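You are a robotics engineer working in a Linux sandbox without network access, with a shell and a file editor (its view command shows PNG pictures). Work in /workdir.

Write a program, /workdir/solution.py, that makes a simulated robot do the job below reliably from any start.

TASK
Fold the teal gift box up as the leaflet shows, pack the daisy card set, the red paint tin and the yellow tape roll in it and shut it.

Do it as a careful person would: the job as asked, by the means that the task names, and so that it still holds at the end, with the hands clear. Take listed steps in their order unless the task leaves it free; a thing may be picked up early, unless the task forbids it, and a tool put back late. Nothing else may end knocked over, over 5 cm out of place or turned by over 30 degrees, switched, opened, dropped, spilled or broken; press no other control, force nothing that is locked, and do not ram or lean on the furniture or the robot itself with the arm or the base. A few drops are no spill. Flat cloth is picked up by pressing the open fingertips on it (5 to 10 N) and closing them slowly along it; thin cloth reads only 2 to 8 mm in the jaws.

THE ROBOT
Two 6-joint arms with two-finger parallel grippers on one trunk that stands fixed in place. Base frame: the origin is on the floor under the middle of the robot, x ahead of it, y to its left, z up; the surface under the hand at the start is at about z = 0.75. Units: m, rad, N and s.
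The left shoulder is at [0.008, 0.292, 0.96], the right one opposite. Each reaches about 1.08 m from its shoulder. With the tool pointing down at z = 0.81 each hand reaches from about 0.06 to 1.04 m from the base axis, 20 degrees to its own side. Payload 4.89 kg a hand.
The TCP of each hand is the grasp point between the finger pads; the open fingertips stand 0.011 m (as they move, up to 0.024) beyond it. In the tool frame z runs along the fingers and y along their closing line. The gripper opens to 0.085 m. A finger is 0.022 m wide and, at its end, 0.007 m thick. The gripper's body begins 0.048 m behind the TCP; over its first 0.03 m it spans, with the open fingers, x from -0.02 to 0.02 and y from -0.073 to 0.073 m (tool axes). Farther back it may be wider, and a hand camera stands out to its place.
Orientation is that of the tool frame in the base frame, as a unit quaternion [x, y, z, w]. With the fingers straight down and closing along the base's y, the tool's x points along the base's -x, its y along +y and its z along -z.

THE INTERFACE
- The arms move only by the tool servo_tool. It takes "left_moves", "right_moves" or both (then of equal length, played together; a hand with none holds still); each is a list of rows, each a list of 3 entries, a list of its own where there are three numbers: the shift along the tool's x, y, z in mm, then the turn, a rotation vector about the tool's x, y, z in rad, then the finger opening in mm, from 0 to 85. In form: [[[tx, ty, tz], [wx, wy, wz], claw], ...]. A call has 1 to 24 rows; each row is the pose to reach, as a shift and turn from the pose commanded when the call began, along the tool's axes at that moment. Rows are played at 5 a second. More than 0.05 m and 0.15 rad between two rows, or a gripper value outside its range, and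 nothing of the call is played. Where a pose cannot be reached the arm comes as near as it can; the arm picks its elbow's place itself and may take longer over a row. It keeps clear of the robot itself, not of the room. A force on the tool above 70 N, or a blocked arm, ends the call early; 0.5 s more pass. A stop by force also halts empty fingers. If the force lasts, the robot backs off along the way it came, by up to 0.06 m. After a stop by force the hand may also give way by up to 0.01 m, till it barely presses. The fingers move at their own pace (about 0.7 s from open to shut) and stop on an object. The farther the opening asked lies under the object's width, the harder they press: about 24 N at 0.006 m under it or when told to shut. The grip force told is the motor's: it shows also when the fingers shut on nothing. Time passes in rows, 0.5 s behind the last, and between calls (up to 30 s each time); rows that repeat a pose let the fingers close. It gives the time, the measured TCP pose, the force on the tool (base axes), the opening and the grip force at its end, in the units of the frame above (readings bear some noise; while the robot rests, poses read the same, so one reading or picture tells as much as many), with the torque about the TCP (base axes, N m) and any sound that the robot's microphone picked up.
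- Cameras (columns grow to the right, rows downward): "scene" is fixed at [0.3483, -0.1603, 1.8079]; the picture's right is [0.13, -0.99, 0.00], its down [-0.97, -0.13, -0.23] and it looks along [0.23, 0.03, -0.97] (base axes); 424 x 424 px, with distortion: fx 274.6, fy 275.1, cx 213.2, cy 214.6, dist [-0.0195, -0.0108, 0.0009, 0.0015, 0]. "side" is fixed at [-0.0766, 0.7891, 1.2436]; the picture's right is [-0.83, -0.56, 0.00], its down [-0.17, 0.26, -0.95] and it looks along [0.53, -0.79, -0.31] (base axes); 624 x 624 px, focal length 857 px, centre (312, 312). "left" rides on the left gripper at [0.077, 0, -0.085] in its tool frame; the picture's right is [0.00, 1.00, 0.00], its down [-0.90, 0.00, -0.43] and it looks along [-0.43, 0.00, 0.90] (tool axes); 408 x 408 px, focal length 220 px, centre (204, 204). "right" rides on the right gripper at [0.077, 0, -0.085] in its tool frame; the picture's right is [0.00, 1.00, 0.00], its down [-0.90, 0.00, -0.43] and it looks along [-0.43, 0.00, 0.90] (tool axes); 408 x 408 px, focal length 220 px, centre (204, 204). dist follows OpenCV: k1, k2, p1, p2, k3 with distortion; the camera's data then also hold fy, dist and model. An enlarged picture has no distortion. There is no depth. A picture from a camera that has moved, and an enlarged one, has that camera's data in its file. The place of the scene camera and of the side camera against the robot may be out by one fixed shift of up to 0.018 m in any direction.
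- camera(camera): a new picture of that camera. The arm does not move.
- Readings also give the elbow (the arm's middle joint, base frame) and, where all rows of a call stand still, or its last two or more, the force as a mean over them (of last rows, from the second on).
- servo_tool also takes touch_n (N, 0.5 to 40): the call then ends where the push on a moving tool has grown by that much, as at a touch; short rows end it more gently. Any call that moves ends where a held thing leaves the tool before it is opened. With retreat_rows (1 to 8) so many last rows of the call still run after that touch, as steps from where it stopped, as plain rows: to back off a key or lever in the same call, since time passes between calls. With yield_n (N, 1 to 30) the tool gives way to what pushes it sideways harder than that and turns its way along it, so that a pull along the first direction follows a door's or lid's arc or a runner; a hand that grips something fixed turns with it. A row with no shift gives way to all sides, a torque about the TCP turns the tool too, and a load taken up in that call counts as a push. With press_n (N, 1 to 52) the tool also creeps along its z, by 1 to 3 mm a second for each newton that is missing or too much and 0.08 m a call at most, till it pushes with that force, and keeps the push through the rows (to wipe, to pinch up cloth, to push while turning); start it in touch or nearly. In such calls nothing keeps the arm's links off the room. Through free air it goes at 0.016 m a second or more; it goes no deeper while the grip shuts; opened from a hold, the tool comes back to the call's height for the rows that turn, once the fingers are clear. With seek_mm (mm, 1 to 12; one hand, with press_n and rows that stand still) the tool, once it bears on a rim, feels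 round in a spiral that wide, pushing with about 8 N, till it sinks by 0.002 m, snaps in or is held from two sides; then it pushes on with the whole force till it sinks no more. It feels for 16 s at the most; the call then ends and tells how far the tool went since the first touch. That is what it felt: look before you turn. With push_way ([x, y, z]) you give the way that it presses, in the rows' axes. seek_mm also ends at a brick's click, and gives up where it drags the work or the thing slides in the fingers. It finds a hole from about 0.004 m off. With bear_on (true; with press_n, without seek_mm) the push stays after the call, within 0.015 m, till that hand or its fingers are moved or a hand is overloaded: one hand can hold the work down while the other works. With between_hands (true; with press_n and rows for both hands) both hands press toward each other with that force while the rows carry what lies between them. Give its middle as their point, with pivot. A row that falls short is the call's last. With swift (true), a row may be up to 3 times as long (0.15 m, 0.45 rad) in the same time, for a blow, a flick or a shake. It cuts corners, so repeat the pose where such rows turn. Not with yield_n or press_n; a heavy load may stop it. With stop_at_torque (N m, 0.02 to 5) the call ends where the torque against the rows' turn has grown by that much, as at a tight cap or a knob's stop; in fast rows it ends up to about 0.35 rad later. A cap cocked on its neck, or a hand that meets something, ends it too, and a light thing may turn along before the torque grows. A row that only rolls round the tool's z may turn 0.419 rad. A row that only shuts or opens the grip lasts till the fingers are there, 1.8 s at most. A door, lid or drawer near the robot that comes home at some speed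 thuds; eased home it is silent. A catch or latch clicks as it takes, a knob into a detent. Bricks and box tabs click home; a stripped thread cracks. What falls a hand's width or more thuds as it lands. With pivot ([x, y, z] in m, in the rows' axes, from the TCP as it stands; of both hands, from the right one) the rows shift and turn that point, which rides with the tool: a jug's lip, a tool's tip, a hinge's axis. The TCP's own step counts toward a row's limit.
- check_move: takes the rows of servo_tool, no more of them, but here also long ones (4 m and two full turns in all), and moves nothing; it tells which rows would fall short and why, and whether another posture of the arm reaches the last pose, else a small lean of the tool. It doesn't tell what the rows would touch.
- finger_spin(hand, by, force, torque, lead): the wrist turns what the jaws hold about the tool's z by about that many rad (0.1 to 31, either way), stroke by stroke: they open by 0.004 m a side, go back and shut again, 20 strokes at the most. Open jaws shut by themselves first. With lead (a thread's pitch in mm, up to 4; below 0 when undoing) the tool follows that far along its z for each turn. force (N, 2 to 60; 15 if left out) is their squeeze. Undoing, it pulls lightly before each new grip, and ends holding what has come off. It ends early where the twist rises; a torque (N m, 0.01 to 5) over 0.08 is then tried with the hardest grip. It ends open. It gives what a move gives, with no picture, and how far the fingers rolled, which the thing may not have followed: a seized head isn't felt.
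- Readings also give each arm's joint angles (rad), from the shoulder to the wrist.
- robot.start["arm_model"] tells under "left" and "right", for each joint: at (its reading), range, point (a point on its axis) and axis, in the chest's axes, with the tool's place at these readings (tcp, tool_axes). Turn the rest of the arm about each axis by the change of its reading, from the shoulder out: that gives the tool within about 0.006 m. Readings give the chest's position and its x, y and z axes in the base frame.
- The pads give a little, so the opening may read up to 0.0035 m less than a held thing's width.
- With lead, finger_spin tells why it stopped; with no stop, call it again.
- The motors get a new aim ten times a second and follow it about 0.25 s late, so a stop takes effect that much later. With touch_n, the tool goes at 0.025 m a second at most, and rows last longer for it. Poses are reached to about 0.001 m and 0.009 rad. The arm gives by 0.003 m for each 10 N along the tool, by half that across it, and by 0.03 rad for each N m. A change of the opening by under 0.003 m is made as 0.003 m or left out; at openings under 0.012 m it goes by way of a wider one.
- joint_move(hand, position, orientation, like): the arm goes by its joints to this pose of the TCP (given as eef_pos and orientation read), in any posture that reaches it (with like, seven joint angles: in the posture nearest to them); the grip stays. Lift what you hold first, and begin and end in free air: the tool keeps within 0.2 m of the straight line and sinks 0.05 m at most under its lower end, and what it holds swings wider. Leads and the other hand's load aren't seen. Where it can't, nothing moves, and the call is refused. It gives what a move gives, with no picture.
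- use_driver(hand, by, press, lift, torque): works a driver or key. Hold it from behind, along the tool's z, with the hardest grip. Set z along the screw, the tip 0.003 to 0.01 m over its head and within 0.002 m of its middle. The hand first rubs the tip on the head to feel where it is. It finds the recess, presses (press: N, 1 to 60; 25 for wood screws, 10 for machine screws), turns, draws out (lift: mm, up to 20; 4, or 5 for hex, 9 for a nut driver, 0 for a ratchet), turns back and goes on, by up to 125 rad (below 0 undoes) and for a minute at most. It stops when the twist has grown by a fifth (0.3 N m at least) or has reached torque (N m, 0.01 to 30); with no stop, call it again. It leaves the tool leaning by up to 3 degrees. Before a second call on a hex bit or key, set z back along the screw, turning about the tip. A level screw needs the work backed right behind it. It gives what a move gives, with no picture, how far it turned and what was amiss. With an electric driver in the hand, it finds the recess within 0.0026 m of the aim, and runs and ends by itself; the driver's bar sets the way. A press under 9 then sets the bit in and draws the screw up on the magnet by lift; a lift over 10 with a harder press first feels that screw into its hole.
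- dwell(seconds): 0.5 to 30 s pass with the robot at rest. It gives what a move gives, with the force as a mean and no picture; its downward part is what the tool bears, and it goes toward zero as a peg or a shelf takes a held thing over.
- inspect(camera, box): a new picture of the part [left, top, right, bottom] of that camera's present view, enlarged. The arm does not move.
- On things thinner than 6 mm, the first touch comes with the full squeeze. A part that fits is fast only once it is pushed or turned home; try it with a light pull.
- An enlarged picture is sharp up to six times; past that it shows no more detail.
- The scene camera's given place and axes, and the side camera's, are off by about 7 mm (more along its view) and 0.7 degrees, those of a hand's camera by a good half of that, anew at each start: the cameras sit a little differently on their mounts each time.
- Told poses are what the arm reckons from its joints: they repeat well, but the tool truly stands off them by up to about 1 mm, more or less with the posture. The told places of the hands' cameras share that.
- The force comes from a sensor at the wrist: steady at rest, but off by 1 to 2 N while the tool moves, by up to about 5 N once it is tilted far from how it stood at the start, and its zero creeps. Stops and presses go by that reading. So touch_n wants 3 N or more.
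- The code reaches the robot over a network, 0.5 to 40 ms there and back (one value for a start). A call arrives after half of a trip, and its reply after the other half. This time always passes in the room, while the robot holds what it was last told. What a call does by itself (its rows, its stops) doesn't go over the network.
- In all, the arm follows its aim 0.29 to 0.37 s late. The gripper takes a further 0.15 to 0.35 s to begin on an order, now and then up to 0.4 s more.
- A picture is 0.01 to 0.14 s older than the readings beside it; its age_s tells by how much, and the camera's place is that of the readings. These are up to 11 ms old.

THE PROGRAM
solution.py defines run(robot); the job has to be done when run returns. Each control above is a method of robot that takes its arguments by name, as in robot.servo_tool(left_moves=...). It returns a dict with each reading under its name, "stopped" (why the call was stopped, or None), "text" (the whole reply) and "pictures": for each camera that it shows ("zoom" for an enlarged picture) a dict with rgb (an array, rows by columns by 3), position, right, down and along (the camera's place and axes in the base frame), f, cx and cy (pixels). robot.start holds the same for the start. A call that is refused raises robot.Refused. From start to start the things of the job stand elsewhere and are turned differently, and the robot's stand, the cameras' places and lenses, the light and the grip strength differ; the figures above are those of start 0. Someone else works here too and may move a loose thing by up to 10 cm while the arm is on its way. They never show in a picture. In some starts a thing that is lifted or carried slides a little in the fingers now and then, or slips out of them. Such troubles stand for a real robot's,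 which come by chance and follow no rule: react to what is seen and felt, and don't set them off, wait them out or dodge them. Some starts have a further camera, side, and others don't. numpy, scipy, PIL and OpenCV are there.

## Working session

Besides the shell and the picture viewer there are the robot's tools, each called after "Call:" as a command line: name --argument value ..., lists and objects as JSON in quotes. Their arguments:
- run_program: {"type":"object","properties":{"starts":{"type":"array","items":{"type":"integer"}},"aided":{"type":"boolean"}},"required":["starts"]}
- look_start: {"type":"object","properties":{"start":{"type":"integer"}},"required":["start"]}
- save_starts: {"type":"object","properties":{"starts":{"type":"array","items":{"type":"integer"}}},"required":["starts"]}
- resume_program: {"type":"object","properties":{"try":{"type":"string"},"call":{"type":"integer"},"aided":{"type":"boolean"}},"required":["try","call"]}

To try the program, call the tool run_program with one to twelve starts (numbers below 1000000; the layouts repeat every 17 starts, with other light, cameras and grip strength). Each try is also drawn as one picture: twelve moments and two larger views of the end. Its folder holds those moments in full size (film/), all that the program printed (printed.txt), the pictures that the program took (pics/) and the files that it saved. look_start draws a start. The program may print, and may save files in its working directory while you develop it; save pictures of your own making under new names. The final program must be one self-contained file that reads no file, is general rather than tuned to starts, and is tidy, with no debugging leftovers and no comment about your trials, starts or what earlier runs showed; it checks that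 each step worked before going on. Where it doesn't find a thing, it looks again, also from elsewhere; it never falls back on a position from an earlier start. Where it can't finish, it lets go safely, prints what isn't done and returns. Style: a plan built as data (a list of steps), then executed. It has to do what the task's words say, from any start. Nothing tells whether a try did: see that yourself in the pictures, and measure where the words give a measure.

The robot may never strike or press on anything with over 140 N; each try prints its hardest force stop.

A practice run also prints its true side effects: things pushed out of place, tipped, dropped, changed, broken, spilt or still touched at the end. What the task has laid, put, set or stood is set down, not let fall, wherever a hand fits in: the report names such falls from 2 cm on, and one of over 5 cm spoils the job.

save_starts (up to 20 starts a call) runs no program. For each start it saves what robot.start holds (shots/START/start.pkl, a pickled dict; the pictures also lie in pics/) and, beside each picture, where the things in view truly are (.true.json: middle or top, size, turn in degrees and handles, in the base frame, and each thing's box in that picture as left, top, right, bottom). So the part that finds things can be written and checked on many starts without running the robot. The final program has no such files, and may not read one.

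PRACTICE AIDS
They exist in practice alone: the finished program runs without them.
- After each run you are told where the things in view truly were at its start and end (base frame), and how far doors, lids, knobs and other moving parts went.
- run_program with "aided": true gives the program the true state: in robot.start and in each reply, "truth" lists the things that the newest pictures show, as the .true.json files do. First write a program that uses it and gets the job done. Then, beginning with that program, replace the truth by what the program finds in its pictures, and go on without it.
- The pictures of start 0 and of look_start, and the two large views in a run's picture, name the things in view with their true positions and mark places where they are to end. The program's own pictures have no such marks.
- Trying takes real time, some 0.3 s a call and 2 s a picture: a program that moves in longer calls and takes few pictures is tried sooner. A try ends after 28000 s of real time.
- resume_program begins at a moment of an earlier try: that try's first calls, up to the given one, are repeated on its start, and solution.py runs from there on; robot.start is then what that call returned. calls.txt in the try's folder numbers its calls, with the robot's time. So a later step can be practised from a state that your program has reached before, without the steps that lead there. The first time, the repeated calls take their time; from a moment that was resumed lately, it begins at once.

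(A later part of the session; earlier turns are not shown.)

```bash
cd /workdir; cat dev/core.py dev/main.py dev/spy.py
```

```text
import re
import numpy as np
import cv2
from collections import namedtuple
from scipy.optimize import least_squares
from scipy.spatial.distance import cdist
from scipy.spatial.transform import Rotation

HANDS = ('left', 'right')
UP = np.array([0., 0., 1.])
DOWN = np.diag([-1., 1., -1.])
CARD = 3.0
PAD = 4.5
STIFFNESS = 1.85
Pose = namedtuple('Pose', 'p R grip')


class Trouble(Exception):
    pass


def vec(*v):
    return np.array(v, float)


def sin(deg):
    return np.sin(np.radians(deg))


def cos(deg):
    return np.cos(np.radians(deg))


def about(axis, deg):
    return Rotation.from_rotvec(np.asarray(axis, float) * np.radians(deg)).as_matrix()


def heading(deg):
    return vec(cos(deg), sin(deg), 0)


def wrap(deg, period=360.):
    return (deg + period / 2) % period - period / 2


def reach(grip):
    """How far the fingertips stand beyond the TCP at this opening."""
    return np.sqrt(57.15 ** 2 - (grip / 2 - 6.2) ** 2) - 32.9


def attitude(camera, lean=0., toward=0.):
    """Fingers down, the camera at one heading, the wrist leaning toward another."""
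    return about(heading(toward + 90), lean) @ about(UP, camera - 180) @ DOWN


def tip_pose(point, R, grip=0., across=0.):
    """The pose that puts the fingertips' line, `across` mm along the closing line, at a point."""
    return Pose(point - R @ vec(0, across, reach(grip)), R, grip)


class Arms:
    def __init__(self, robot):
        self.robot = robot
        self.now = robot.start
        self.aim = {h: self.pose(h) for h in HANDS}
        self.bearing = set()
        self.clicks = 0

    def pose(self, hand):
        return Pose(np.array(self.now[hand + '_eef_pos']) * 1000,
                    Rotation.from_quat(self.now[hand + '_orientation']).as_matrix(),
                    float(np.clip(self.now[hand + '_gripper_width'] * 1000, 0, 85)))

    def tip(self, hand, across=0.):
        p, R, grip = self.pose(hand)
        return p + R @ vec(0, across, reach(grip))

    def force(self, hand):
        return np.array(self.now[hand + '_ft_force'], float)

    def play(self, paths, patience=8, **options):
        """Plays rows of poses. It goes on after a row that fell short, or a flap that slid off the fingers."""
        rows = {}
        for hand, path in paths.items():
            p0, R0, _ = self.aim[hand]
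            rows[hand + '_moves'] = [[(R0.T @ (p - p0)).tolist(), Rotation.from_matrix(R0.T @ R).as_rotvec().tolist(), float(grip)]
                                     for p, R, grip in path[:24]]
        self.now = self.robot.servo_tool(**rows, **options)
        stopped = self.now['stopped']
        self.clicks += self.now['text'].count('click')
        short = re.search(r'out of reach.*?row (\d+)', self.now['text'])
        row = re.search(r'row (\d+)', stopped) if stopped else short
        played = int(row.group(1)) if row else 24
        for hand, path in paths.items():
            last = path[:played][-1]
            self.aim[hand] = self.pose(hand)._replace(grip=last.grip) if stopped or short or 'press_n' in options else last
        if stopped and 'left the tool' not in stopped:
            return stopped
        rest = {hand: path[max(1, played - 1) if stopped else played:] for hand, path in paths.items()}
        if any(rest.values()) and patience:
            return self.move(rest, step=41, turn=8.5, patience=patience - bool(row), **options)
        return 'out of reach' if short else None if patience else stopped

    def move(self, ways, step=30., turn=7., hold=0, **options):
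        """Takes each hand through its poses in straight rows; returns why it stopped, if it did."""
        ways = {h: [w] if isinstance(w, Pose) else list(w) for h, w in ways.items()}
        at = {h: self.aim[h] for h in ways}
        paths = {h: [] for h in ways}
        for i in range(max(map(len, ways.values()))):
            to = {h: w[min(i, len(w) - 1)] for h, w in ways.items()}
            spin = {h: Rotation.from_matrix(at[h].R.T @ to[h].R).as_rotvec() for h in ways}
            count = int(np.ceil(max(max(np.linalg.norm(to[h].p - at[h].p) / step,
                                        np.degrees(np.linalg.norm(spin[h])) / turn, 1) for h in ways) - 1e-6))
            for h in ways:
                for f in np.arange(1, count + 1) / count:
                    paths[h].append(Pose(at[h].p + f * (to[h].p - at[h].p),
                                         at[h].R @ Rotation.from_rotvec(f * spin[h]).as_matrix(),
                                         at[h].grip + f * (to[h].grip - at[h].grip)))
            at = to
        return self.play({h: path + [path[-1]] * hold for h, path in paths.items()}, **options)

    def go(self, hand, way, **options):
        stopped = self.move({hand: way}, **options)
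        if stopped:
            raise Trouble('the %s hand was stopped: %s' % (hand, stopped))

    def shifted(self, hand, shift):
        return self.aim[hand]._replace(p=self.aim[hand].p + shift)

    def grip(self, hand, opening):
        self.go(hand, self.aim[hand]._replace(grip=opening), hold=4)

    def feel(self, hand, shift, force=3.5, step=2.):
        """Moves by the shift until something is touched; tells whether it was."""
        return bool(self.move({hand: self.shifted(hand, shift)}, step=step, touch_n=force))

    def bear(self, hand, force):
        """Leaves the hand pressing straight down, with no drag to any side."""
        self.bearing.add(hand)
        zero, shift = self.force(hand), vec(0, 0, 0)
        for _ in range(2):
            way = self.aim[hand].R.T @ -UP
            self.move({hand: self.shifted(hand, shift)}, hold=4, press_n=force, bear_on=True, push_way=way.tolist())
            shift = (self.force(hand) - zero) * vec(1, 1, 0) / STIFFNESS

    def settle(self, hand):
        """In free air the commanded pose is the measured one."""
        self.go(hand, self.aim[hand], hold=1)
        self.aim[hand] = self.pose(hand)._replace(grip=self.aim[hand].grip)

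    def ease(self, hand):
        if hand in self.bearing:
            self.bearing.remove(hand)
            self.go(hand, self.shifted(hand, 40 * UP), step=10)
            self.settle(hand)

    def fly(self, goals, height):
        """Up to a height of the fingertips, across while the wrist turns the way its joints allow, and down."""
        ways = {}
        for hand, goal in goals.items():
            self.ease(hand)
            ends = []
            for p, R, grip in (self.aim[hand], goal):
                tilt = np.cross(-UP, R[:, 2])
                tilt *= np.arccos(np.clip(-R[2, 2], -1, 1)) / max(np.linalg.norm(tilt), 1e-9)
                x = Rotation.from_rotvec(-tilt).apply(R[:, 0])
                shoulder = p - vec(60, 420 if hand == 'left' else -420, 0)
                middle = 180 + np.degrees(np.arctan2(shoulder[1], shoulder[0])) + (15 if hand == 'left' else -15)
                camera = middle + wrap(np.degrees(np.arctan2(x[1], x[0])) - middle)
                tip = p + R[:, 2] * reach(0)
                ends.append(np.r_[tip[:2], max(tip[2], height), tilt, camera])
            way = []
            for f in (0, 1 / 3, 2 / 3, 1):
                e = ends[0] + f * (ends[1] - ends[0])
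                R = Rotation.from_rotvec(e[3:6]).as_matrix() @ attitude(e[6])
                way.append(Pose(e[:3] - R[:, 2] * reach(0), R, goal.grip if f else self.aim[hand].grip))
            ways[hand] = way + [goal]
        stopped = self.move(ways, step=40, turn=8, hold=2)
        if stopped:
            raise Trouble('a hand was stopped on its way: %s' % stopped)
        for hand in goals:
            off = self.pose(hand).p - self.aim[hand].p
            note('drift', hand, off, np.degrees(Rotation.from_matrix(self.pose(hand).R @ self.aim[hand].R.T).as_rotvec()), quiet=True)
            if np.linalg.norm(off) > 1.5:
                self.aim[hand] = self.pose(hand)._replace(grip=self.aim[hand].grip)
                self.go(hand, goals[hand])

    def back_off(self):
        """Opens both hands and takes them straight up."""
        A = self.arms
        for hand in sorted(HANDS, key=lambda h: h in A.bearing):
            A.ease(hand)
            A.settle(hand)
            A.move({hand: A.aim[hand]._replace(grip=min(85, A.pose(hand).grip + 14))}, hold=4)
            A.move({hand: A.shifted(hand, max(0, TABLE + 120 - A.tip(hand)[2]) * UP)}, step=12)


# ---------------------------------------------------------------- the plan

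Step = namedtuple('Step', 'what skill args')
PLAN = [
    Step('clear the way for the blank', Job.clear, ()),
    Step('bring the blank in front of the robot', Job.bring, ()),
    Step('clear the room around the blank', Job.clear, ()),
    Step('line up the hand cameras', Job.calibrate, ()),
    *[Step('fold up the %s side' % side, Job.fold_side, (side,)) for side in SIDE],
    *[Step('fold in the %s %s ear' % (side, end), Job.fold_ear, (side, end)) for end in ('back', 'front') for side in SIDE],
    Step('raise the front wall', Job.raise_front, ()),
    Step('roll the inner wall over till its tabs click', Job.roll_front, ()),
    Step('raise the back wall', Job.raise_back, ()),
    Step('bend the left wing', Job.bend, ('left wing', 120)),
    Step('fold in the left wing', Job.squeeze, ('left wing',)),
    Step('bend the right wing', Job.bend, ('right wing', 120)),
    Step('fold in the right wing', Job.squeeze, ('right wing',)),
    Step('fold in the flap', Job.bend, ('flap', 97)),
    *[Step('pack the ' + item.name, Job.pack, (item,)) for item in ITEMS],
    Step('shut the lid', Job.shut, ()),
]


def perform(job, step, tries=3):
    """Does a step, again if its own check fails; returns what was amiss, or None."""
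    amiss = None
    for _ in range(tries):
        try:
            if step.skill(job, *step.args):
                return None
            amiss = 'its check failed'
        except (Trouble, job.robot.Refused) as trouble:
            amiss = str(trouble)
            job.back_off()
        note('amiss', amiss)
    return amiss


def run(robot):
    job = Job(robot)
    for number, step in enumerate(PLAN):
        amiss = perform(job, step)
        if amiss:
            job.back_off()
            print('Not done: %s (%s).' % (', '.join(s.what for s in PLAN[number:]), amiss))
            break
    job.stand_by(*HANDS)

# ======== development only
import pickle, base64, traceback
np.set_printoptions(precision=1, suppress=True, linewidth=200)
class Spy:
    def __init__(s, robot):
        s.r = robot; s.start = dict(robot.start); s.Refused = robot.Refused; s.n = CALL0; s.truth = robot.start.get('truth', []); s.views = []; s.t = 0
        s.cams = {c: p for c, p in s.start.get('pictures', {}).items() if c in ('side', 'scene')}
        s.start['pictures'] = {h: {'rgb': np.zeros((408, 408, 3))} for h in HANDS}
        s.log = open('log.txt', 'w'); s.out = open('notes.txt', 'w'); s.job = None
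    def say(s, *a):
        s.out.write(f'[{s.n} {s.t:.0f}s] ' + ' '.join(f'{x:.1f}' if isinstance(x, (float, np.floating)) else str(np.array(x)) if isinstance(x, Place) else str(x) for x in a) + '\n'); s.out.flush()
    def __getattr__(s, name):
        f = getattr(s.r, name)
        def call(**kw):
            r = f(**kw); s.n += 1; s.t = r.get('t', s.t)
            if r.get('pictures') and 'truth' in r: s.truth = r['truth']
            if name == 'inspect' and kw['camera'] in HANDS:
                J = s.job; s.views.append(dict(n=s.n, cam=kw['camera'], pic=r['pictures']['zoom'], truth=r.get('truth'), folds=dict(J.folds), unsure=set(J.unsure), box=J.box and tuple(J.box), mount=J.mounts[kw['camera']].copy()))
            extra = [l for l in r['text'].split('\n') if not l.startswith(('t:', 'left_', 'right_', 'chest', 'left joints', 'right joints', 'head')) and 'as much as was asked' not in l and 'times; it has' not in l and 'stops so far' not in l and l.strip()]
            if extra and name == 'servo_tool' and not ('touch_n' in kw and 'touch' in extra[0] and len(extra) == 1): s.say('   TEXT', ' / '.join(extra)[:160])
            if 'left_eef_pos' in r:
                s.log.write(f"{s.n} {name} t={r['t']} " + ' | '.join(f"{np.array(r[h+'_eef_pos'])*1000} F{np.array(r[h+'_ft_force'])} w{r[h+'_gripper_width']*1000:.1f} q{list(r[h+'_joint angles'])}" for h in HANDS) + '\n'); s.log.flush()
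            return r
        return call
    def snap(s, radius=170):
        if not s.cams:
            for c in ('side', 'scene'):
                try: s.cams[c] = s.camera(camera=c)['pictures'][c]; break
                except s.Refused: pass
        cam = 'side' if 'side' in s.cams else 'scene'; p = s.cams[cam]
        d = s.job.at(0, 30, 40) / 1000 - p['position']; z = d @ p['along']
        u, v = p['cx'] + p['f'] * (d @ p['right']) / z, p['cy'] + p['f'] * (d @ p['down']) / z
        N = p['rgb'].shape[0]; k = min(p['f'] * radius / 1000 / z, N / 2)
        u, v = np.clip([u, v], k, N - k)
        s.inspect(camera=cam, box=[int(u - k), int(v - k), int(u + k), int(v + k)])
        return s.state()
    def state(s):
        o = []
        for t in s.truth:
            k = ''.join(w[0] for w in t['name'].split()[3:]).upper()
            if 'now' in t and abs(t['now']) > 1.5: o.append(k + f"={t['now']:.0f}")
        return ' '.join(sorted(o)) + ' ' + s.error()
    def error(s):
        p = true_place(s.truth)
        return '' if p is None or not s.job.box else 'err%s' % np.r_[np.array(s.job.box[:2]) - p[:2], wrap(s.job.box[2] - p[2])]
def true_place(truth):
    M = {'back wall': (0, 69.1), 'front wall': (0, -69.1), 'left side': (-91.4, 0), 'right side': (91.4, 0)}
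    box = [t for t in truth or [] if t['name'] == 'teal gift box']
    if not box: return None
    A, B = [(0, 0)], [box[0]['centre'][:2]]
    for t in truth:
        n = t['name'].replace('teal gift box ', '')
        if n in M: A.append(M[n]); B.append(t['pivot'][:2])
    A, B = np.array(A, float), np.array(B) * 1000
    a0, b0 = A.mean(0), B.mean(0); H = (A - a0).T @ (B - b0)
    a = np.degrees(np.arctan2(H[0, 1] - H[1, 0], H[0, 0] + H[1, 1])) if len(A) > 2 else box[0]['yaw']
    return np.r_[b0 - about(UP, a)[:2, :2] @ a0, a]
def note(*a, snap=False, quiet=False):
    if quiet: SPY.log.write('# ' + ' '.join(map(str, a)) + '\n'); return
    SPY.say('  ', *a, SPY.snap() if snap and SNAPS else '')
def wrapped(name, after):
    f = getattr(Job, name)
    def g(self, *a, **k):
        r = f(self, *a, **k); after(self, r, *a); return r
    setattr(Job, name, g)
wrapped('locate', lambda J, r, *a: note('located', J.box, SPY.state()))
def seen(J, r, view, item):
    t = [t for t in SPY.truth if t['name'] == item.name]
    if r and t: note('see', item.tint, r, J.items[item], 'err%s' % np.r_[np.array(J.items[item][:2]) - np.array(t[0]['centre'][:2]) * 1000, wrap(J.items[item][2] - t[0]['yaw'], 180)] if t else '')
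wrapped('see', seen)
def run(robot):
    global SPY
    SPY = spy = Spy(robot); J = spy.job = Job(spy); A = J.arms; states = {}; first = 0
    if STATE:
        first, box, J.folds, items, J.mounts, A.bearing, J.anchor, J.unsure, aim = pickle.loads(base64.b64decode(STATE))
        J.box = Place(*box); J.items = {i: Place(*items[i.name]) for i in ITEMS}; A.aim = {h: Pose(*aim[h]) for h in HANDS}
    try:
        for number, step in list(enumerate(PLAN))[first:LAST]:
            if J.box: states[number] = (spy.n, base64.b64encode(pickle.dumps((number, tuple(J.box), J.folds, {i.name: tuple(p) for i, p in J.items.items()}, J.mounts, A.bearing, J.anchor, J.unsure, {h: tuple(A.aim[h]) for h in HANDS}))).decode())
            spy.say('STEP', number, step.what)
            amiss = perform(J, step, TRIES)
            if amiss:
                note('failed', snap=True); print('FAILED', number, step.what, amiss[:150]); break
        else:
            if LAST is None or LAST >= len(PLAN): J.stand_by(*HANDS); note('end', snap=True)
            else: states[LAST] = (spy.n, base64.b64encode(pickle.dumps((LAST, tuple(J.box), J.folds, {i.name: tuple(p) for i, p in J.items.items()}, J.mounts, A.bearing, J.anchor, J.unsure, {h: tuple(A.aim[h]) for h in HANDS}))).decode())
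    except Exception:
        print(traceback.format_exc()[-700:])
    pickle.dump(states, open('states.pkl', 'wb')); pickle.dump(spy.views, open('views.pkl', 'wb'))
```

```bash
cd /workdir; cat dev/job.py
```

```text
# ---------------------------------------------------------------- the job

HOME = Place(572., 45., 0.)
MIDDLE = vec(0, 50, 0)
OWN_SIDE = {'left': 90., 'right': -90.}
SHOULDER = {'left': vec(8, 292), 'right': vec(8, -292)}
STANDBY = {'left': vec(500, 420, 970), 'right': vec(440, -450, 1000)}
LOOKOUTS = ({'left': (600, 150), 'right': (600, -330)}, {'left': (520, 520), 'right': (480, -150)},
            {'left': (720, 0), 'right': (430, -520)})
PARKING = {'left': ((430, 470), (430, 575), (430, 675), (545, 580)),
           'right': ((450, -480), (340, -520), (450, -600), (340, -630))}
PACKING = {CARDS: Place(-43, 2, 90), TIN: Place(35, 27, 0), TAPE: Place(38, -26, 90)}
DRAG_POINTS = (((0, -130), (0, 245)), ((-112, 0), (112, 0)), ((-110, -88), (100, 180)), ((110, -88), (-100, 180)))
FRONT = ('front wall', 'wall top', 'inner wall')
LID = ('back wall', 'lid', 'flap', 'left wing', 'right wing')
# The angles of the three front creases, the finger's distance down the inner wall and the hand's lean, while it is rolled.
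ROLL = ((25, 8, 47, 18, 46), (45, 10, 53, 22, 46), (60, 12, 57, 24, 46), (72, 14, 62, 25, 46), (81, 16, 66, 25.5, 45),
        (90, 20, 70, 26, 37), (90, 28, 78, 26.5, 30), (90, 35, 86, 28, 23), (90, 43, 93, 30, 17), (90, 50, 100, 32, 11),
        (90, 55, 110, 33, 5), (90, 58, 122, 33, 0))
SIDE = {'left': -1, 'right': 1}


def other(hand):
    return 'left' if hand == 'right' else 'right'


def distance(a, b):
    return np.hypot(a[0] - b[0], a[1] - b[1])


class Job:
    def __init__(self, robot):
        self.robot = robot
        self.arms = Arms(robot)
        self.mounts = {h: np.zeros(6) for h in HANDS}
        self.box, self.folds, self.unsure = None, {}, set()
        self.items, self.anchor = {}, {}

    def at(self, x, y, z=0.):
        """A point of the box's frame in the base frame."""
        return placed(self.box, np.stack(np.broadcast_arrays(x, y, z), -1))

    def way(self, angle):
        return heading(self.box.yaw + angle)

    def attitude(self, camera, lean=0., toward=0.):
        return attitude(self.box.yaw + camera, lean, self.box.yaw + toward)

    # ------------------------------------------------------------ looking

    def view(self, hand):
        self.arms.go(hand, self.arms.aim[hand])
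        rows, columns = self.robot.start['pictures'][hand]['rgb'].shape[:2]
        reply = self.robot.inspect(camera=hand, box=[0, 0, columns, rows])
        return View(reply['pictures']['zoom'], self.mounts[hand])

    def stand_by(self, *hands):
        goals = {h: tip_pose(STANDBY[h], attitude(180)) for h in hands if distance(self.arms.tip(h), STANDBY[h]) > 30}
        if goals:
            self.arms.fly(goals, self.headroom())

    def survey(self, items=ITEMS, box=True):
        """Looks over the table from high up, and from further places for whatever is still missing."""
        views = []
        for lookout in LOOKOUTS:
            self.arms.fly({h: Pose(vec(*lookout[h], 1200), attitude(OWN_SIDE[h]), 85) for h in HANDS}, self.headroom() + 60)
            views += [self.view(h) for h in HANDS]
            found = {item.name: spot_item(views, item) for item in items}
            if box:
                found['box'] = spot_box(views, self.folds)
            if all(found.values()):
                self.items.update({item: found[item.name] for item in items})
                if box:
                    self.box = fit_outline(views, self.model(), found['box'], 'teal')[0]
                return
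        raise Trouble('not seen anywhere: the ' + ', the '.join(name for name in found if not found[name]))

    def model(self):
        return box_faces(self.folds, self.unsure)

    def expect(self, angles):
        """Notes where panels should stand by now, without yet trusting their outlines."""
        self.folds.update(angles)
        self.unsure.update(angles)

    def headroom(self):
        return TABLE + (180 if self.folds.get('back wall') else 95)

    def overlook(self, hand, turn=0., shift=0., height=250.):
        if other(hand) not in self.arms.bearing:
            self.stand_by(other(hand))
        side = OWN_SIDE[hand] + turn
        front = 0 if self.folds.get('front wall') else 25
        over = self.at(0, front, height) + heading(side) * (100 + shift)
        self.arms.fly({hand: Pose(over, attitude(side), 85)}, self.headroom())
        return self.view(hand)

    def locate(self, hand):
        """Finds the box's exact place; returns the picture."""
        self.follow()
        for _ in range(2):
            view = self.overlook(hand)
            for guess in (lambda: self.box, lambda: spot_box([view], self.folds) or self.box):
                place, share = fit_outline([view], self.model(), guess(), 'teal')
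                note('share', hand, round(share * 100))
                if share > .45:
                    self.box = place
                    return view
            self.survey(())
        raise Trouble('the box does not have the shape that it should have by now')

    def calibrate(self):
        """The flat blank, seen from opposite sides and two heights, tells how each camera sits on its hand."""
        views = [self.overlook(h, *spot) for h in HANDS[::-1] for spot in ((0, 0, 250), (180, -30, 250), (180, -110, 120))]
        for _ in range(2):
            self.box, share = fit_outline(views, self.model(), self.box, 'teal', list(self.mounts.values()))
        note('mounts', share, *[m / MOUNT_PLAY for m in self.mounts.values()], SPY.error())
        return share > .6

    # ------------------------------------------------------------ the three things

    def slide(self, hand, path, height, press):
        """Slides a thing of this height along a path on the table, under one fingertip."""
        A = self.arms
        self.stand_by(other(hand))
        A.fly({hand: tip_pose(path[0] + (height + 8) * UP, attitude(180))}, self.headroom())
        A.feel(hand, -14 * UP)
        A.go(hand, A.shifted(hand, -press * UP))
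        A.go(hand, [A.shifted(hand, p - path[0]) for p in path[1:]], step=14)
        A.go(hand, A.shifted(hand, 30 * UP))

    def hand_for(self, place):
        return 'left' if distance(place, SHOULDER['left']) < 900 and place.y > -280 else 'right'

    @staticmethod
    def grasp(hand, item, place, floor, room=-4., turn=None):
        """Fingers across the item's width, the camera toward the hand's own shoulder; the roll allows any turn from that."""
        back = np.degrees(np.arctan2(*(SHOULDER[hand] - place[:2])[::-1]))
        camera = back + (turn if item is TAPE and turn is not None else wrap(place.yaw - back, 180))
        return tip_pose(placed(place, (0, 0, floor + 5)), attitude(camera), item.width)._replace(grip=min(85, item.width + room))

    def floor_at(self, place):
        return CARD if self.folds and (np.abs(local(self.box, placed(place, (0, 0, 0)))[:2]) < (90, 68)).all() else 0.

    def see(self, view, item):
        rough = spot_item([view], item)
        if rough:
            place, share = fit_outline([view], item_faces(item, self.floor_at(rough)), rough, item.tint)
            self.items[item] = place if share > .4 else rough
        return rough is not None

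    def neighbours(self, item):
        """Points along the outlines of the other items and of the tray."""
        things = [(i, place) for i, place in self.items.items() if i is not item] + [(TRAY, self.box)] * bool(self.folds)
        return np.concatenate([placed(place, rim(thing)) for thing, place in things])

    def free_grasp(self, hand, item):
        """The roomiest grasp whose fingers come down clear of everything else, or None."""
        place, neighbours = self.items[item], self.neighbours(item)
        for room in (22, 14, 8):
            for turn in (0, 30, -30, 60, -60, 90) if item is TAPE else (0,):
                grasp = self.grasp(hand, item, place, self.floor_at(place), room, turn)
                across, beyond = np.abs((neighbours - grasp.p) @ grasp.R)[:, :2].T - [[0], [grasp.grip / 2]]
                if not ((across < 13) & (-3 < beyond) & (beyond < 13)).any():
                    return grasp

    def free(self, hand, item):
        """Slides an item away from what hems it in."""
        place, neighbours = self.items[item], self.neighbours(item)
        gap = lambda shift: cdist(placed(place, rim(item)) + shift, neighbours).min()
        way = max((heading(a) for a in range(0, 360, 20)), key=lambda way: gap(40 * way) + 3 * gap(8 * way))
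        start = placed(place, (0, 0, 0)) + way * 18 * (item is TAPE)
        self.slide(hand, [start, start + 40 * way], self.floor_at(place) + item.height, 2)
        self.items[item] = Place(*(place[:2] + 40 * way[:2]), place.yaw)

    def pick(self, item):
        """Takes an item wherever it lies now and lifts it a little; returns the hand."""
        A = self.arms
        for _ in range(7):
            place = self.items[item]
            hand = self.hand_for(place)
            self.stand_by(other(hand))
            A.fly({hand: self.grasp(hand, item, place, 140, 85, 0)}, self.headroom())
            view = self.view(hand)
            if item not in [i for i in ITEMS if self.see(view, i)]:
                self.survey([item], box=False)
            elif distance(self.items[item], place) < 25:
                grasp = self.free_grasp(hand, item)
                if grasp is None:
                    self.free(hand, item)
                    continue
                A.go(hand, grasp._replace(p=grasp.p + 40 * UP))
                if not A.move({hand: grasp}, step=6, touch_n=6):
                    A.grip(hand, item.width - 4)
                    A.go(hand, A.shifted(hand, 30 * UP), step=15, hold=1)
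                    if self.holds(hand, item):
                        return hand
                    A.move({hand: grasp._replace(grip=A.aim[hand].grip)}, step=6, touch_n=6)
                A.grip(hand, grasp.grip)
        raise Trouble('the %s could not be picked up' % item.name)

    def holds(self, hand, item):
        return self.arms.now[hand + '_grip_force'] > 8 and abs(self.arms.pose(hand).grip - item.width + 1) < 4

    def carry(self, hand, item, place, height):
        """Carries low, so that an item that slips does not fall far; tells whether it is still held."""
        A = self.arms
        goal = self.grasp(hand, item, place, height)
        A.fly({hand: goal}, TABLE + height)
        return self.holds(hand, item)

    def set_down(self, hand, item, place, floor):
        """Lowers till the item stands and lets go; tells whether it stood at the expected level."""
        A = self.arms
        goal = self.grasp(hand, item, place, floor)
        if not A.move({hand: goal._replace(p=goal.p + 30 * UP)}, step=15):
            A.move({hand: goal._replace(p=goal.p - 8 * UP)}, step=4, touch_n=4)
        level = A.pose(hand).p[2] - goal.p[2]
        A.grip(hand, item.width + 6)
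        A.go(hand, A.shifted(hand, 55 * UP), step=15)
        self.items[item] = place
        return level < 12

    def drag_path(self):
        start, end = self.at(*MIDDLE), placed(HOME, MIDDLE)
        return [start, vec(min(start[0], end[0]), end[1], TABLE), end]

    def in_the_way(self, place):
        """Whether a thing there would be met by the blank on its way, or by the hands that fold it."""
        path = self.drag_path()
        middles = np.concatenate([np.linspace(a, b, 20) for a, b in zip(path, path[1:])])
        beyond = np.abs((placed(place, (0, 0, 0)) - middles) @ about(UP, self.box.yaw))[:, :2] - (130, 215)
        gap = np.linalg.norm(np.maximum(beyond, 0), axis=1)
        return distance(place, path[-1]) < 340 or gap.min() < min(gap[0] - 3, 70) or gap[0] == 0

    def park(self, item):
        hand = self.pick(item)
        spots = [Place(*s, 0) for s in np.roll(PARKING[hand], -ITEMS.index(item), 0)]
        free = [s for s in spots if all(distance(s, p) > 90 for i, p in self.items.items() if i is not item)]
        spot = min(free or spots, key=self.in_the_way)
        return self.carry(hand, item, spot, 32) and self.set_down(hand, item, spot, 0)

    def clear(self):
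        """Puts aside whatever is in the way, till a fresh look finds nothing there."""
        for _ in range(6):
            self.survey()
            hindering = [item for item in ITEMS[::-1] if self.in_the_way(self.items[item])]
            if not hindering:
                return True
            for item in hindering:
                if not self.park(item):
                    break
        return False

    def pack(self, item):
        A = self.arms
        hand = self.pick(item)
        if local(self.box, A.tip(hand))[1] > 60:
            if not self.carry(hand, item, Place(*self.at(-165, 0)[:2], self.items[item].yaw), 32):
                return False
        berth = lambda: Place(*self.at(*PACKING[item][:2])[:2], self.box.yaw + PACKING[item].yaw)
        if self.carry(hand, item, berth(), 55):
            self.set_down(hand, item, berth(), CARD)
        return self.packed(item)

    def packed(self, item):
        view = self.locate('left')
        if not self.see(view, item):
            return False
        x, y, _ = local(self.box, placed(self.items[item], footprint(item))).T
        return np.abs(x).max() < 83 and -54 < y.min() and y.max() < 62

    # ------------------------------------------------------------ bringing the blank

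    def drag(self):
        path = self.drag_path()
        self.slide('left' if path[0][1] > -150 else 'right', path, CARD, 5)

    def swivel(self):
        """Turns the blank toward its working heading under one fingertip of each hand."""
        A = self.arms
        options = []
        for pair in DRAG_POINTS:
            for left, right in (pair, pair[::-1]):
                line = self.at(*left) - self.at(*right)
                off = wrap(np.degrees(np.arctan2(line[1], line[0])) - 90)
                if abs(off) < 55:
                    turn = np.clip(wrap(HOME.yaw - self.box.yaw), -55 - off, 55 - off)
                    options.append((round(abs(turn)) - abs(off + turn / 2) / 100, turn, left, right))
        _, turn, *points = max(options)
        start, end = self.at(*MIDDLE), placed(HOME, MIDDLE)

        def pose(point, part, z):
            p = start + part * (end - start) + about(UP, self.box.yaw + part * turn) @ (vec(*point, z) - MIDDLE)
            return tip_pose(p, attitude(180 + turn * (part - .5)))

        A.fly({h: pose(p, 0, 10) for h, p in zip(HANDS, points)}, 830)
        level = {}
        for hand in HANDS:
            A.feel(hand, -14 * UP)
            level[hand] = A.tip(hand)[2] - TABLE - 5
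        parts = np.linspace(0, 1, 2 + int(abs(turn) / 4))
        A.move({h: [pose(p, part, level[h]) for part in parts] for h, p in zip(HANDS, points)}, step=14)
        A.move({h: A.shifted(h, 30 * UP) for h in HANDS})
        self.box = Place(*(end - about(UP, self.box.yaw + turn) @ MIDDLE)[:2], self.box.yaw + turn)

    def bring(self):
        for _ in range(7):
            off = placed(HOME, MIDDLE) - self.at(*MIDDLE)
            if np.linalg.norm(off) < 12 and abs(wrap(self.box.yaw - HOME.yaw)) < 4:
                return True
            if np.linalg.norm(off) > 60:
                self.drag()
                self.box = Place(*(self.box[:2] + off[:2]), self.box.yaw)
            else:
                self.swivel()
            self.locate('left')
        return False
```

```bash
cd /workdir; cat dev/fold.py dev/lid.py
```

```text
    # ------------------------------------------------------------ the tray

    def follow(self):
        """The box creeps together with the finger that holds it down."""
        for hand in self.arms.bearing:
            tip = self.arms.tip(hand)
            self.box = Place(*(self.box[:2] + (tip - self.anchor[hand])[:2]), self.box.yaw)
            self.anchor[hand] = tip

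    def press(self, hand, pose, force):
        A = self.arms
        A.fly({hand: pose._replace(p=pose.p + 12 * UP)}, 850)
        if not A.feel(hand, -17 * UP):
            raise Trouble('the holding hand did not meet the card')
        A.bear(hand, force)
        self.anchor[hand] = A.tip(hand)

    def pin(self, hand, y):
        self.press(hand, tip_pose(self.at(0, y, 4), self.attitude(OWN_SIDE[hand], 30, OWN_SIDE[hand])), 40)

    def hold(self, hand, y):
        """Has this hand hold the box's floor down, unless it does so already."""
        if hand not in self.arms.bearing:
            self.locate(hand)
            self.pin(hand, y)
            self.locate(other(hand))

    def prise(self, hand, hinge, out, length):
        """Lifts a flat flap by friction on its cut edge, far enough that it stays off the table."""
        A = self.arms
        u, R = self.way(out), self.attitude(90)
        face = -PAD * np.sign(R[:, 1] @ u)

        def pose(r, a, z):
            return tip_pose(self.at(*hinge) + r * cos(a) * u + (z + r * sin(a)) * UP, R, 0, face)

        A.fly({hand: pose(length + 12, 0, 5)}, 830)
        zero = A.force(hand)
        for _ in range(8):
            A.go(hand, [pose(length + 12, 0, 5)] + [pose(length + 8, 0, -1.5)] * 3 + [pose(length - 6, 0, -1.5)], step=6, hold=2)
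            push = (A.force(hand) - zero) @ u
            r = length - 6 - np.clip((17 - push) / 2.5, -2, 3)
            A.go(hand, [pose(r, 0, -1.5)] * 2 + [pose(r - min(a / 20, 1), a, 0) for a in np.linspace(8, 48, 6)], hold=1)
            load = np.linalg.norm(A.force(hand) - zero)
            note('bite', push, r, load)
            A.go(hand, pose(length + 14, 28, 4), step=12)
            self.follow()
            if load > 3.5:
                break

    def scoop_pose(self, hinge, out, camera, r, a, lean, grip):
        """The lower finger of the open hand under a flap that stands at this angle."""
        u, R = self.way(out), self.attitude(camera, lean, out)
        p = self.at(*hinge, CARD / 2) + (r * cos(a) + CARD / 2 * sin(a)) * u + (r * sin(a) - CARD / 2 * cos(a)) * UP
        p[2] = max(p[2], TABLE + 4.5 * (a < 90))
        return tip_pose(p, R, grip, grip / 2 * np.sign(R[:, 1] @ u))

    def fold_side(self, side):
        """Card springs back by about half, so the side goes nearly flat onto the floor to stand upright after."""
        A = self.arms
        self.hold('right', -20)
        hinge, out = (91.4 * SIDE[side], 20), 90 - 90 * SIDE[side]
        pose = lambda r, a: self.scoop_pose(hinge, out, 90, r, a, np.clip((180 - a) / 2, 8, 40), 40)
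        self.prise('left', hinge, out, 38.4)
        A.go('left', [pose(52, 25), pose(46, 0)])
        way = [pose(32.4, 0)] + [pose(32.4 + max(0, a - 130) / 15, a) for a in np.linspace(15, 176, 18)]
        A.go('left', way + [way[-1]._replace(p=way[-1].p - 7 * UP)], step=8, hold=2)
        note('folded', A.force('left'))
        A.go('left', [pose(32.4, a) for a in np.linspace(161, 75, 6)] + [pose(53, 60)], step=12)
        self.expect({side + ' side': 84, side + ' front ear': -38, side + ' back ear': -38})
        if self.locate('left').shows('teal', self.at(116 * SIDE[side], np.arange(-10, 41, 10.))) > .3:
            return False
        self.unsure.remove(side + ' side')
        return True

    def fold_ear(self, side, end):
        """One finger sweeps the ear round and pinches it to its side, which the other finger backs."""
        A = self.arms
        hand, sense = ('left', 1) if end == 'back' else ('right', -1)
        self.hold(other(hand), -20 if end == 'back' else 35)
        along, inward, R = self.way(90 * sense), -SIDE[side] * self.way(0), self.attitude(90 * sense)
        root = self.at(91.4 * SIDE[side], 65.7 * sense, 15)

        def pose(a, grip=None, gap=0., lift=0.):
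            off = max(11 * abs(sin(a)) + max(4.5 * cos(a), 0), 7 * abs(sin(a)) + 11.5 * cos(a)) + CARD / 2 + gap
            deep = 27 * sin(a) - off * cos(a)
            grip = grip or deep + 1
            return tip_pose(root + (27 * cos(a) + off * sin(a)) * along + (deep - grip / 2) * inward + lift * UP, R, grip)

        A.fly({hand: pose(-55, 45, 5, 45)}, 830)
        A.go(hand, pose(-55, 45, 5), step=15)
        A.go(hand, [pose(a, 45) for a in np.linspace(-55, 115, 13)] + [pose(115)] * 2
             + [pose(a) for a in np.linspace(125, 153, 5)], step=10, hold=3)
        note('ear', A.force(hand), A.pose(hand).grip, A.now[hand + '_grip_force'])
        A.go(hand, [pose(a, 45) for a in (153, 135, 110, 85)] + [pose(70, 45, 4), pose(70, 45, 4, 45)], step=20)
        name = '%s %s ear' % (side, end)
        self.expect({name: 85})
        outline = np.c_[PANELS[name].outline, [CARD / 2] * 5]
        edge = np.r_[np.linspace(*outline[1:3], 8)[3:], np.linspace(*outline[2:4], 6)[1:]]
        angle = self.locate(hand).fold_angle(self.box, self.folds, name, edge, range(46, 135, 3))
        note('angle', angle)
        return angle is not None and angle > 72

    def slip_under(self, hand, before, under, wall, pivot, axis, camera, tilt):
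        """The other hand tips the box up by a wall, so that a finger of this one gets under a panel that lies flat."""
        A = self.arms

        def pinch(a, grip):
            T = about(UP, self.box.yaw) @ about(axis, a)
            return tip_pose(self.at(*pivot) + T @ (wall - pivot), T @ attitude(camera), grip)

        A.fly({other(hand): pinch(0, 36), hand: before}, 850)
        A.grip(other(hand), 0)
        A.go(other(hand), pinch(tilt, 0), step=8, turn=3, hold=1)
        A.go(hand, under, step=15)
        A.go(other(hand), [pinch(1, 0), pinch(1, 0), pinch(1, 36)], step=8, turn=3, hold=3)

    def front_pose(self, y, z, lean, grip, across=0.):
        """A pose by its fingertips' place, inward from the front wall's crease and up from the table."""
        return tip_pose(self.at(0, -69.1 + y, z), self.attitude(180, lean, -90), grip, across)

    def raise_front(self):
        """Stands the front wall up and breaks the inner wall's crease, which pushing alone would leave straight."""
        A = self.arms
        self.locate('right')
        outer = lambda y, z, lean: self.front_pose(y, z, lean, 50, -25)

        def pinched(wall, inner, grip=0):
            return self.front_pose(-45 * cos(wall) - 4 * cos(inner), 1.5 + 45 * sin(wall) + 4 * sin(inner), 90 - inner, grip)

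        self.slip_under('right', outer(-100, 5, 45), outer(-66, 5, 45), vec(-93.5, 0, 18), vec(93, 0, 0), (0, 1, 0), 90, 9)
        self.pin('left', 35)
        note('under', snap=True)
        A.go('right', outer(-55, 6, 45), step=15)
        A.go('right', [outer(-50 * cos(a), 1.5 + 50 * sin(a), min(45, 90 - a)) for a in np.linspace(10, 80, 8)], step=10, hold=1)
        A.go('right', [pinched(80, 80, 14), pinched(80, 80)], step=5, hold=5)
        caught = A.pose('right').grip > CARD / 2
        note('front pinch', A.pose('right').grip)
        if caught:
            A.go('right', [pinched(a, 110 - a * 3 / 8) for a in np.linspace(80, 0, 11)], step=8, hold=2)
            A.go('right', [pinched(a, 105 + a / 5) for a in np.linspace(0, 48, 5)] + [pinched(40, 90)], step=10)
        A.grip('right', 36)
        A.go('right', A.shifted('right', 50 * UP), step=15)
        self.expect(dict(zip(FRONT, (25, 8, 47))))
        self.locate('right')
        return caught

    def roll_front(self):
        """Rolls the inner wall over the ears, pinches it to the front wall and presses till its tabs click."""
        A = self.arms
        self.hold('left', 35)

        def inner(wall, top, down, r, lean):
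            a, b = wall + top, wall + top + down
            y = -38 * cos(wall) - 6.9 * cos(a) - r * cos(b) - 1.5 * sin(b)
            z = 1.5 + 38 * sin(wall) + 6.9 * sin(a) + r * sin(b) - 1.5 * cos(b)
            grip = (y + 1.5) / cos(lean) if wall == 90 else 35
            return self.front_pose(y, z, lean, grip, grip / 2)

        A.clicks = 0
        A.fly({'right': self.front_pose(-82, 35, 46, 35, 17.5)}, 830)
        A.go('right', [inner(*shape) for shape in ROLL[:6]], step=8, hold=1)
        note('level', A.force('right'), snap=True)
        for shapes in (ROLL[6:8], ROLL[8:10], ROLL[10:]):
            A.go('right', [inner(*shape) for shape in shapes], step=2.5, hold=2)
            note('roll', A.pose('right').grip, A.force('right'), snap=True)
        A.grip('right', 0)
        note('rolled', A.pose('right').grip, A.force('right'), snap=True)
        self.follow()
        locked = A.clicks > 0 or 2 * CARD < A.pose('right').grip < 7 * CARD and self.click()
        A.grip('right', 36)
        A.go('right', A.shifted('right', 70 * UP), step=12)
        A.ease('left')
        if locked:
            self.folds.update({name: 90 for name in PANELS if name not in LID})
            self.unsure.clear()
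        return locked

    def click(self):
        """While the right hand pinches the two walls, the left presses on their top; easing the pinch lets the tabs drop."""
        A = self.arms
        self.press('left', tip_pose(self.at(68, -65, 47), self.attitude(90, 25, 25)), 50)
        for _ in range(3):
            note('pressed', A.pose('right').grip, A.force('left'), A.tip('left') - self.at(0, 0), snap=True)
            A.go('right', A.shifted('right', 1.2 * self.way(-90))._replace(grip=13), hold=5)
            note('opened', A.pose('right').grip, A.force('left'), A.tip('left') - self.at(0, 0), snap=True)
            if A.clicks:
                return True
            A.go('right', A.shifted('right', -1.2 * self.way(-90))._replace(grip=0), hold=5)
        return False

    # ------------------------------------------------------------ the lid

    def on_lid(self, slope, point, R, grip, resting=False):
        """A pose given in the frame of the raised lid: x across, y away from the back wall's crease, z to its inside."""
        turned, lies = (about(UP, self.box.yaw) @ about((1, 0, 0), a) for a in (slope, 43 if resting else slope))
        return tip_pose(self.at(0, 69.1, 1.5) + lies @ point, turned @ R, grip)

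    def raise_back(self):
        """One hand tips the tray back, which lets the other get a finger under the lid and swing it up."""
        A = self.arms
        self.locate('right')
        scoop = lambda r, a: self.scoop_pose((0, 69.1), 90, 180, r, a, min(45, 90 - a), 50)
        self.slip_under('left', scoop(225, 0), scoop(178, 0), vec(0, -65.6, 18), vec(0, -70.6, 0), (1, 0, 0), 180, 7)
        self.pin('right', 10)
        A.go('left', [scoop(176 - a / 5, a) for a in np.linspace(5, 98, 14)], hold=1)
        note('back up', A.force('left'), snap=True)
        A.go('left', [scoop(160, a) for a in np.linspace(90, 40, 6)] + [scoop(230, 40)])
        self.expect({'back wall': 40, **{name: 0 for name in LID[1:]}})
        self.locate('left')
        return True

    def lid_flap(self, name):
        """A point of the crease, its axis, the way out from it and how the hand comes at it, in the lid's frame."""
        if name == 'flap':
            return vec(0, 167, 0), vec(1, 0, 0), vec(0, 1, 0), attitude(180, 90, 90)
        side = SIDE[name.split()[0]]
        return vec(87 * side, 139, 0), vec(0, -side, 0), vec(side, 0, 0), about(UP, -20 * side) @ attitude(180, 90, 90)

    def bend(self, name, angle):
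        """Pinches a wing or the flap and turns it about its crease."""
        A = self.arms
        self.hold('right', 10)
        root, axis, out, R = self.lid_flap(name)
        r, slopes = (5, (60, 35)) if name == 'flap' else (20, (62, 62))

        def pose(a, grip, away=0., resting=False):
            T = about(axis, a)
            return self.on_lid(np.interp(a, (35, angle), slopes), root + T @ out * (r + away), T @ R, grip, resting)

        A.fly({'left': pose(0, 76, 45, True)}, 930)
        A.go('left', [pose(0, 76, 3, True), pose(0, 24)], step=12)
        A.grip('left', 0)
        A.go('left', [pose(a, 0) for a in np.linspace(0, angle, 16)], turn=8.4, hold=1)
        caught = A.pose('left').grip > CARD / 2
        note('bent', A.pose('left').grip, snap=True)
        rest = .52 * angle
        A.go('left', [pose(a, 0) for a in np.linspace(angle, rest, 8)], turn=8.4)
        A.go('left', pose(rest, 26), hold=3)
        A.go('left', pose(rest, 26, 45), step=15)
        self.folds[name] = rest
        return caught

    def squeeze(self, name):
        """Presses a bent wing flat onto the lid, so that it springs back to a right angle."""
        A = self.arms
        self.hold('right', 10)
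        root, axis, out, R = self.lid_flap(name)

        def pose(a, spare=0., away=0., resting=False):
            cant = min(60, (180 - a) / 2)
            T = about(axis, -cant)
            touch = about(axis, a) @ (23 * out - CARD / 2 * UP)
            grip = (touch[2] + CARD / 2) / cos(cant)
            middle = touch + T @ (10 * out - (grip - spare * (not resting)) / 2 * UP) + away * out
            return self.on_lid(70, root + middle, T @ R, max(0, grip + spare), resting)

        A.fly({'left': pose(44, 48, 45, True)}, 930)
        A.go('left', [pose(44, 48, 0, True), pose(44, 30), pose(44, 2)], step=12, hold=1)
        A.go('left', [pose(a) for a in np.linspace(55, 100, 5)], step=6, hold=1)
        A.go('left', [pose(a) for a in np.linspace(110, 160, 6)] + [pose(172), pose(172)._replace(grip=0)], step=6, hold=3)
        doubled = 1.5 * CARD < A.pose('left').grip < 3 * CARD
        note('squeezed', A.pose('left').grip, snap=True)
        A.go('left', [pose(a, 4) for a in (150, 125, 100)] + [pose(85, 40, 5, True), pose(85, 40, 45, True)], step=12)
        self.folds[name] = 94
        return doubled

    def lid_pose(self, wall, lid, along, press=0.):
        """One finger on the lid's outside and the other behind the back wall, with the two at these slopes."""
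        y = 69.1 + 39.1 * cos(wall) + along * cos(lid) + (CARD / 2 - press) * sin(lid)
        z = 1.5 + 39.1 * sin(wall) + along * sin(lid) - (CARD / 2 - press) * cos(lid)
        return tip_pose(self.at(0, y, z), self.attitude(180, min(192 - lid, 38), 90), 55, -27.5 - PAD * (lid < 150))

    def flap_pose(self, lid, flap, press=0.):
        """Closed fingertips on the flap's outside."""
        a = lid + flap
        y = 69.1 + 127.8 * cos(lid) + 16 * cos(a) + (CARD / 2 - press) * sin(a)
        z = 40.6 + 127.8 * sin(lid) + 16 * sin(a) - (CARD / 2 - press) * cos(a)
        return tip_pose(self.at(0, y, z), self.attitude(180, 65, -90), 0, PAD * (a > 245))

    def shut(self):
        """The flap's own spring against the inner wall keeps the lid shut, so it is bent no further than needed."""
        A = self.arms
        self.locate('left')
        before = lambda y, z: self.front_pose(y, z, 65, 0)
        A.fly({'left': self.lid_pose(30, 30, 175)}, 930)
        self.press('right', self.front_pose(8, 40, 30, 0), 25)
        A.go('left', [self.lid_pose(30, 30, 116)] + [self.lid_pose(min(a - 4, 91), a, np.interp(a, (100, 135), (116, 60)))
                                                     for a in np.linspace(45, 135, 9)], step=20, hold=1)
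        self.follow()
        A.ease('right')
        A.go('right', before(-46, 75), step=15)
        A.go('left', [self.lid_pose(90, a, 55) for a in (143, 152, 162)], step=8, hold=2)
        note('162', A.force('left'), snap=True)
        A.go('right', [self.flap_pose(162, 50, -12), self.flap_pose(162, 50)], step=12)
        A.go('right', [self.flap_pose(162, a, (a - 50) / 10) for a in np.linspace(60, 91, 5)], step=4, hold=1)
        note('tucked', A.force('left'), A.force('right'), snap=True)
        A.move({'left': [self.lid_pose(90, a, 55, 2) for a in (166, 169)] + [self.lid_pose(90, 172, 55, 3)],
                'right': [self.flap_pose(a, 91, 4) for a in (166, 169)]}, step=2, hold=1)
        note('172', A.force('left'), A.force('right'), snap=True)
        A.go('right', before(-41, 70), step=6)
        A.go('left', self.lid_pose(90, 180, 55, 4), step=2, hold=2)
        note('home', A.force('left'), A.tip('left', -27.5) - self.at(0, 0), snap=True)
        A.go('left', [A.shifted('left', 4 * self.way(90)), A.shifted('left', 4 * self.way(90) + 60 * UP)], step=6)
        self.folds.update({'back wall': 87, 'lid': 93, 'flap': 86})
        self.unsure.clear()
        self.locate('left')
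        return True
```

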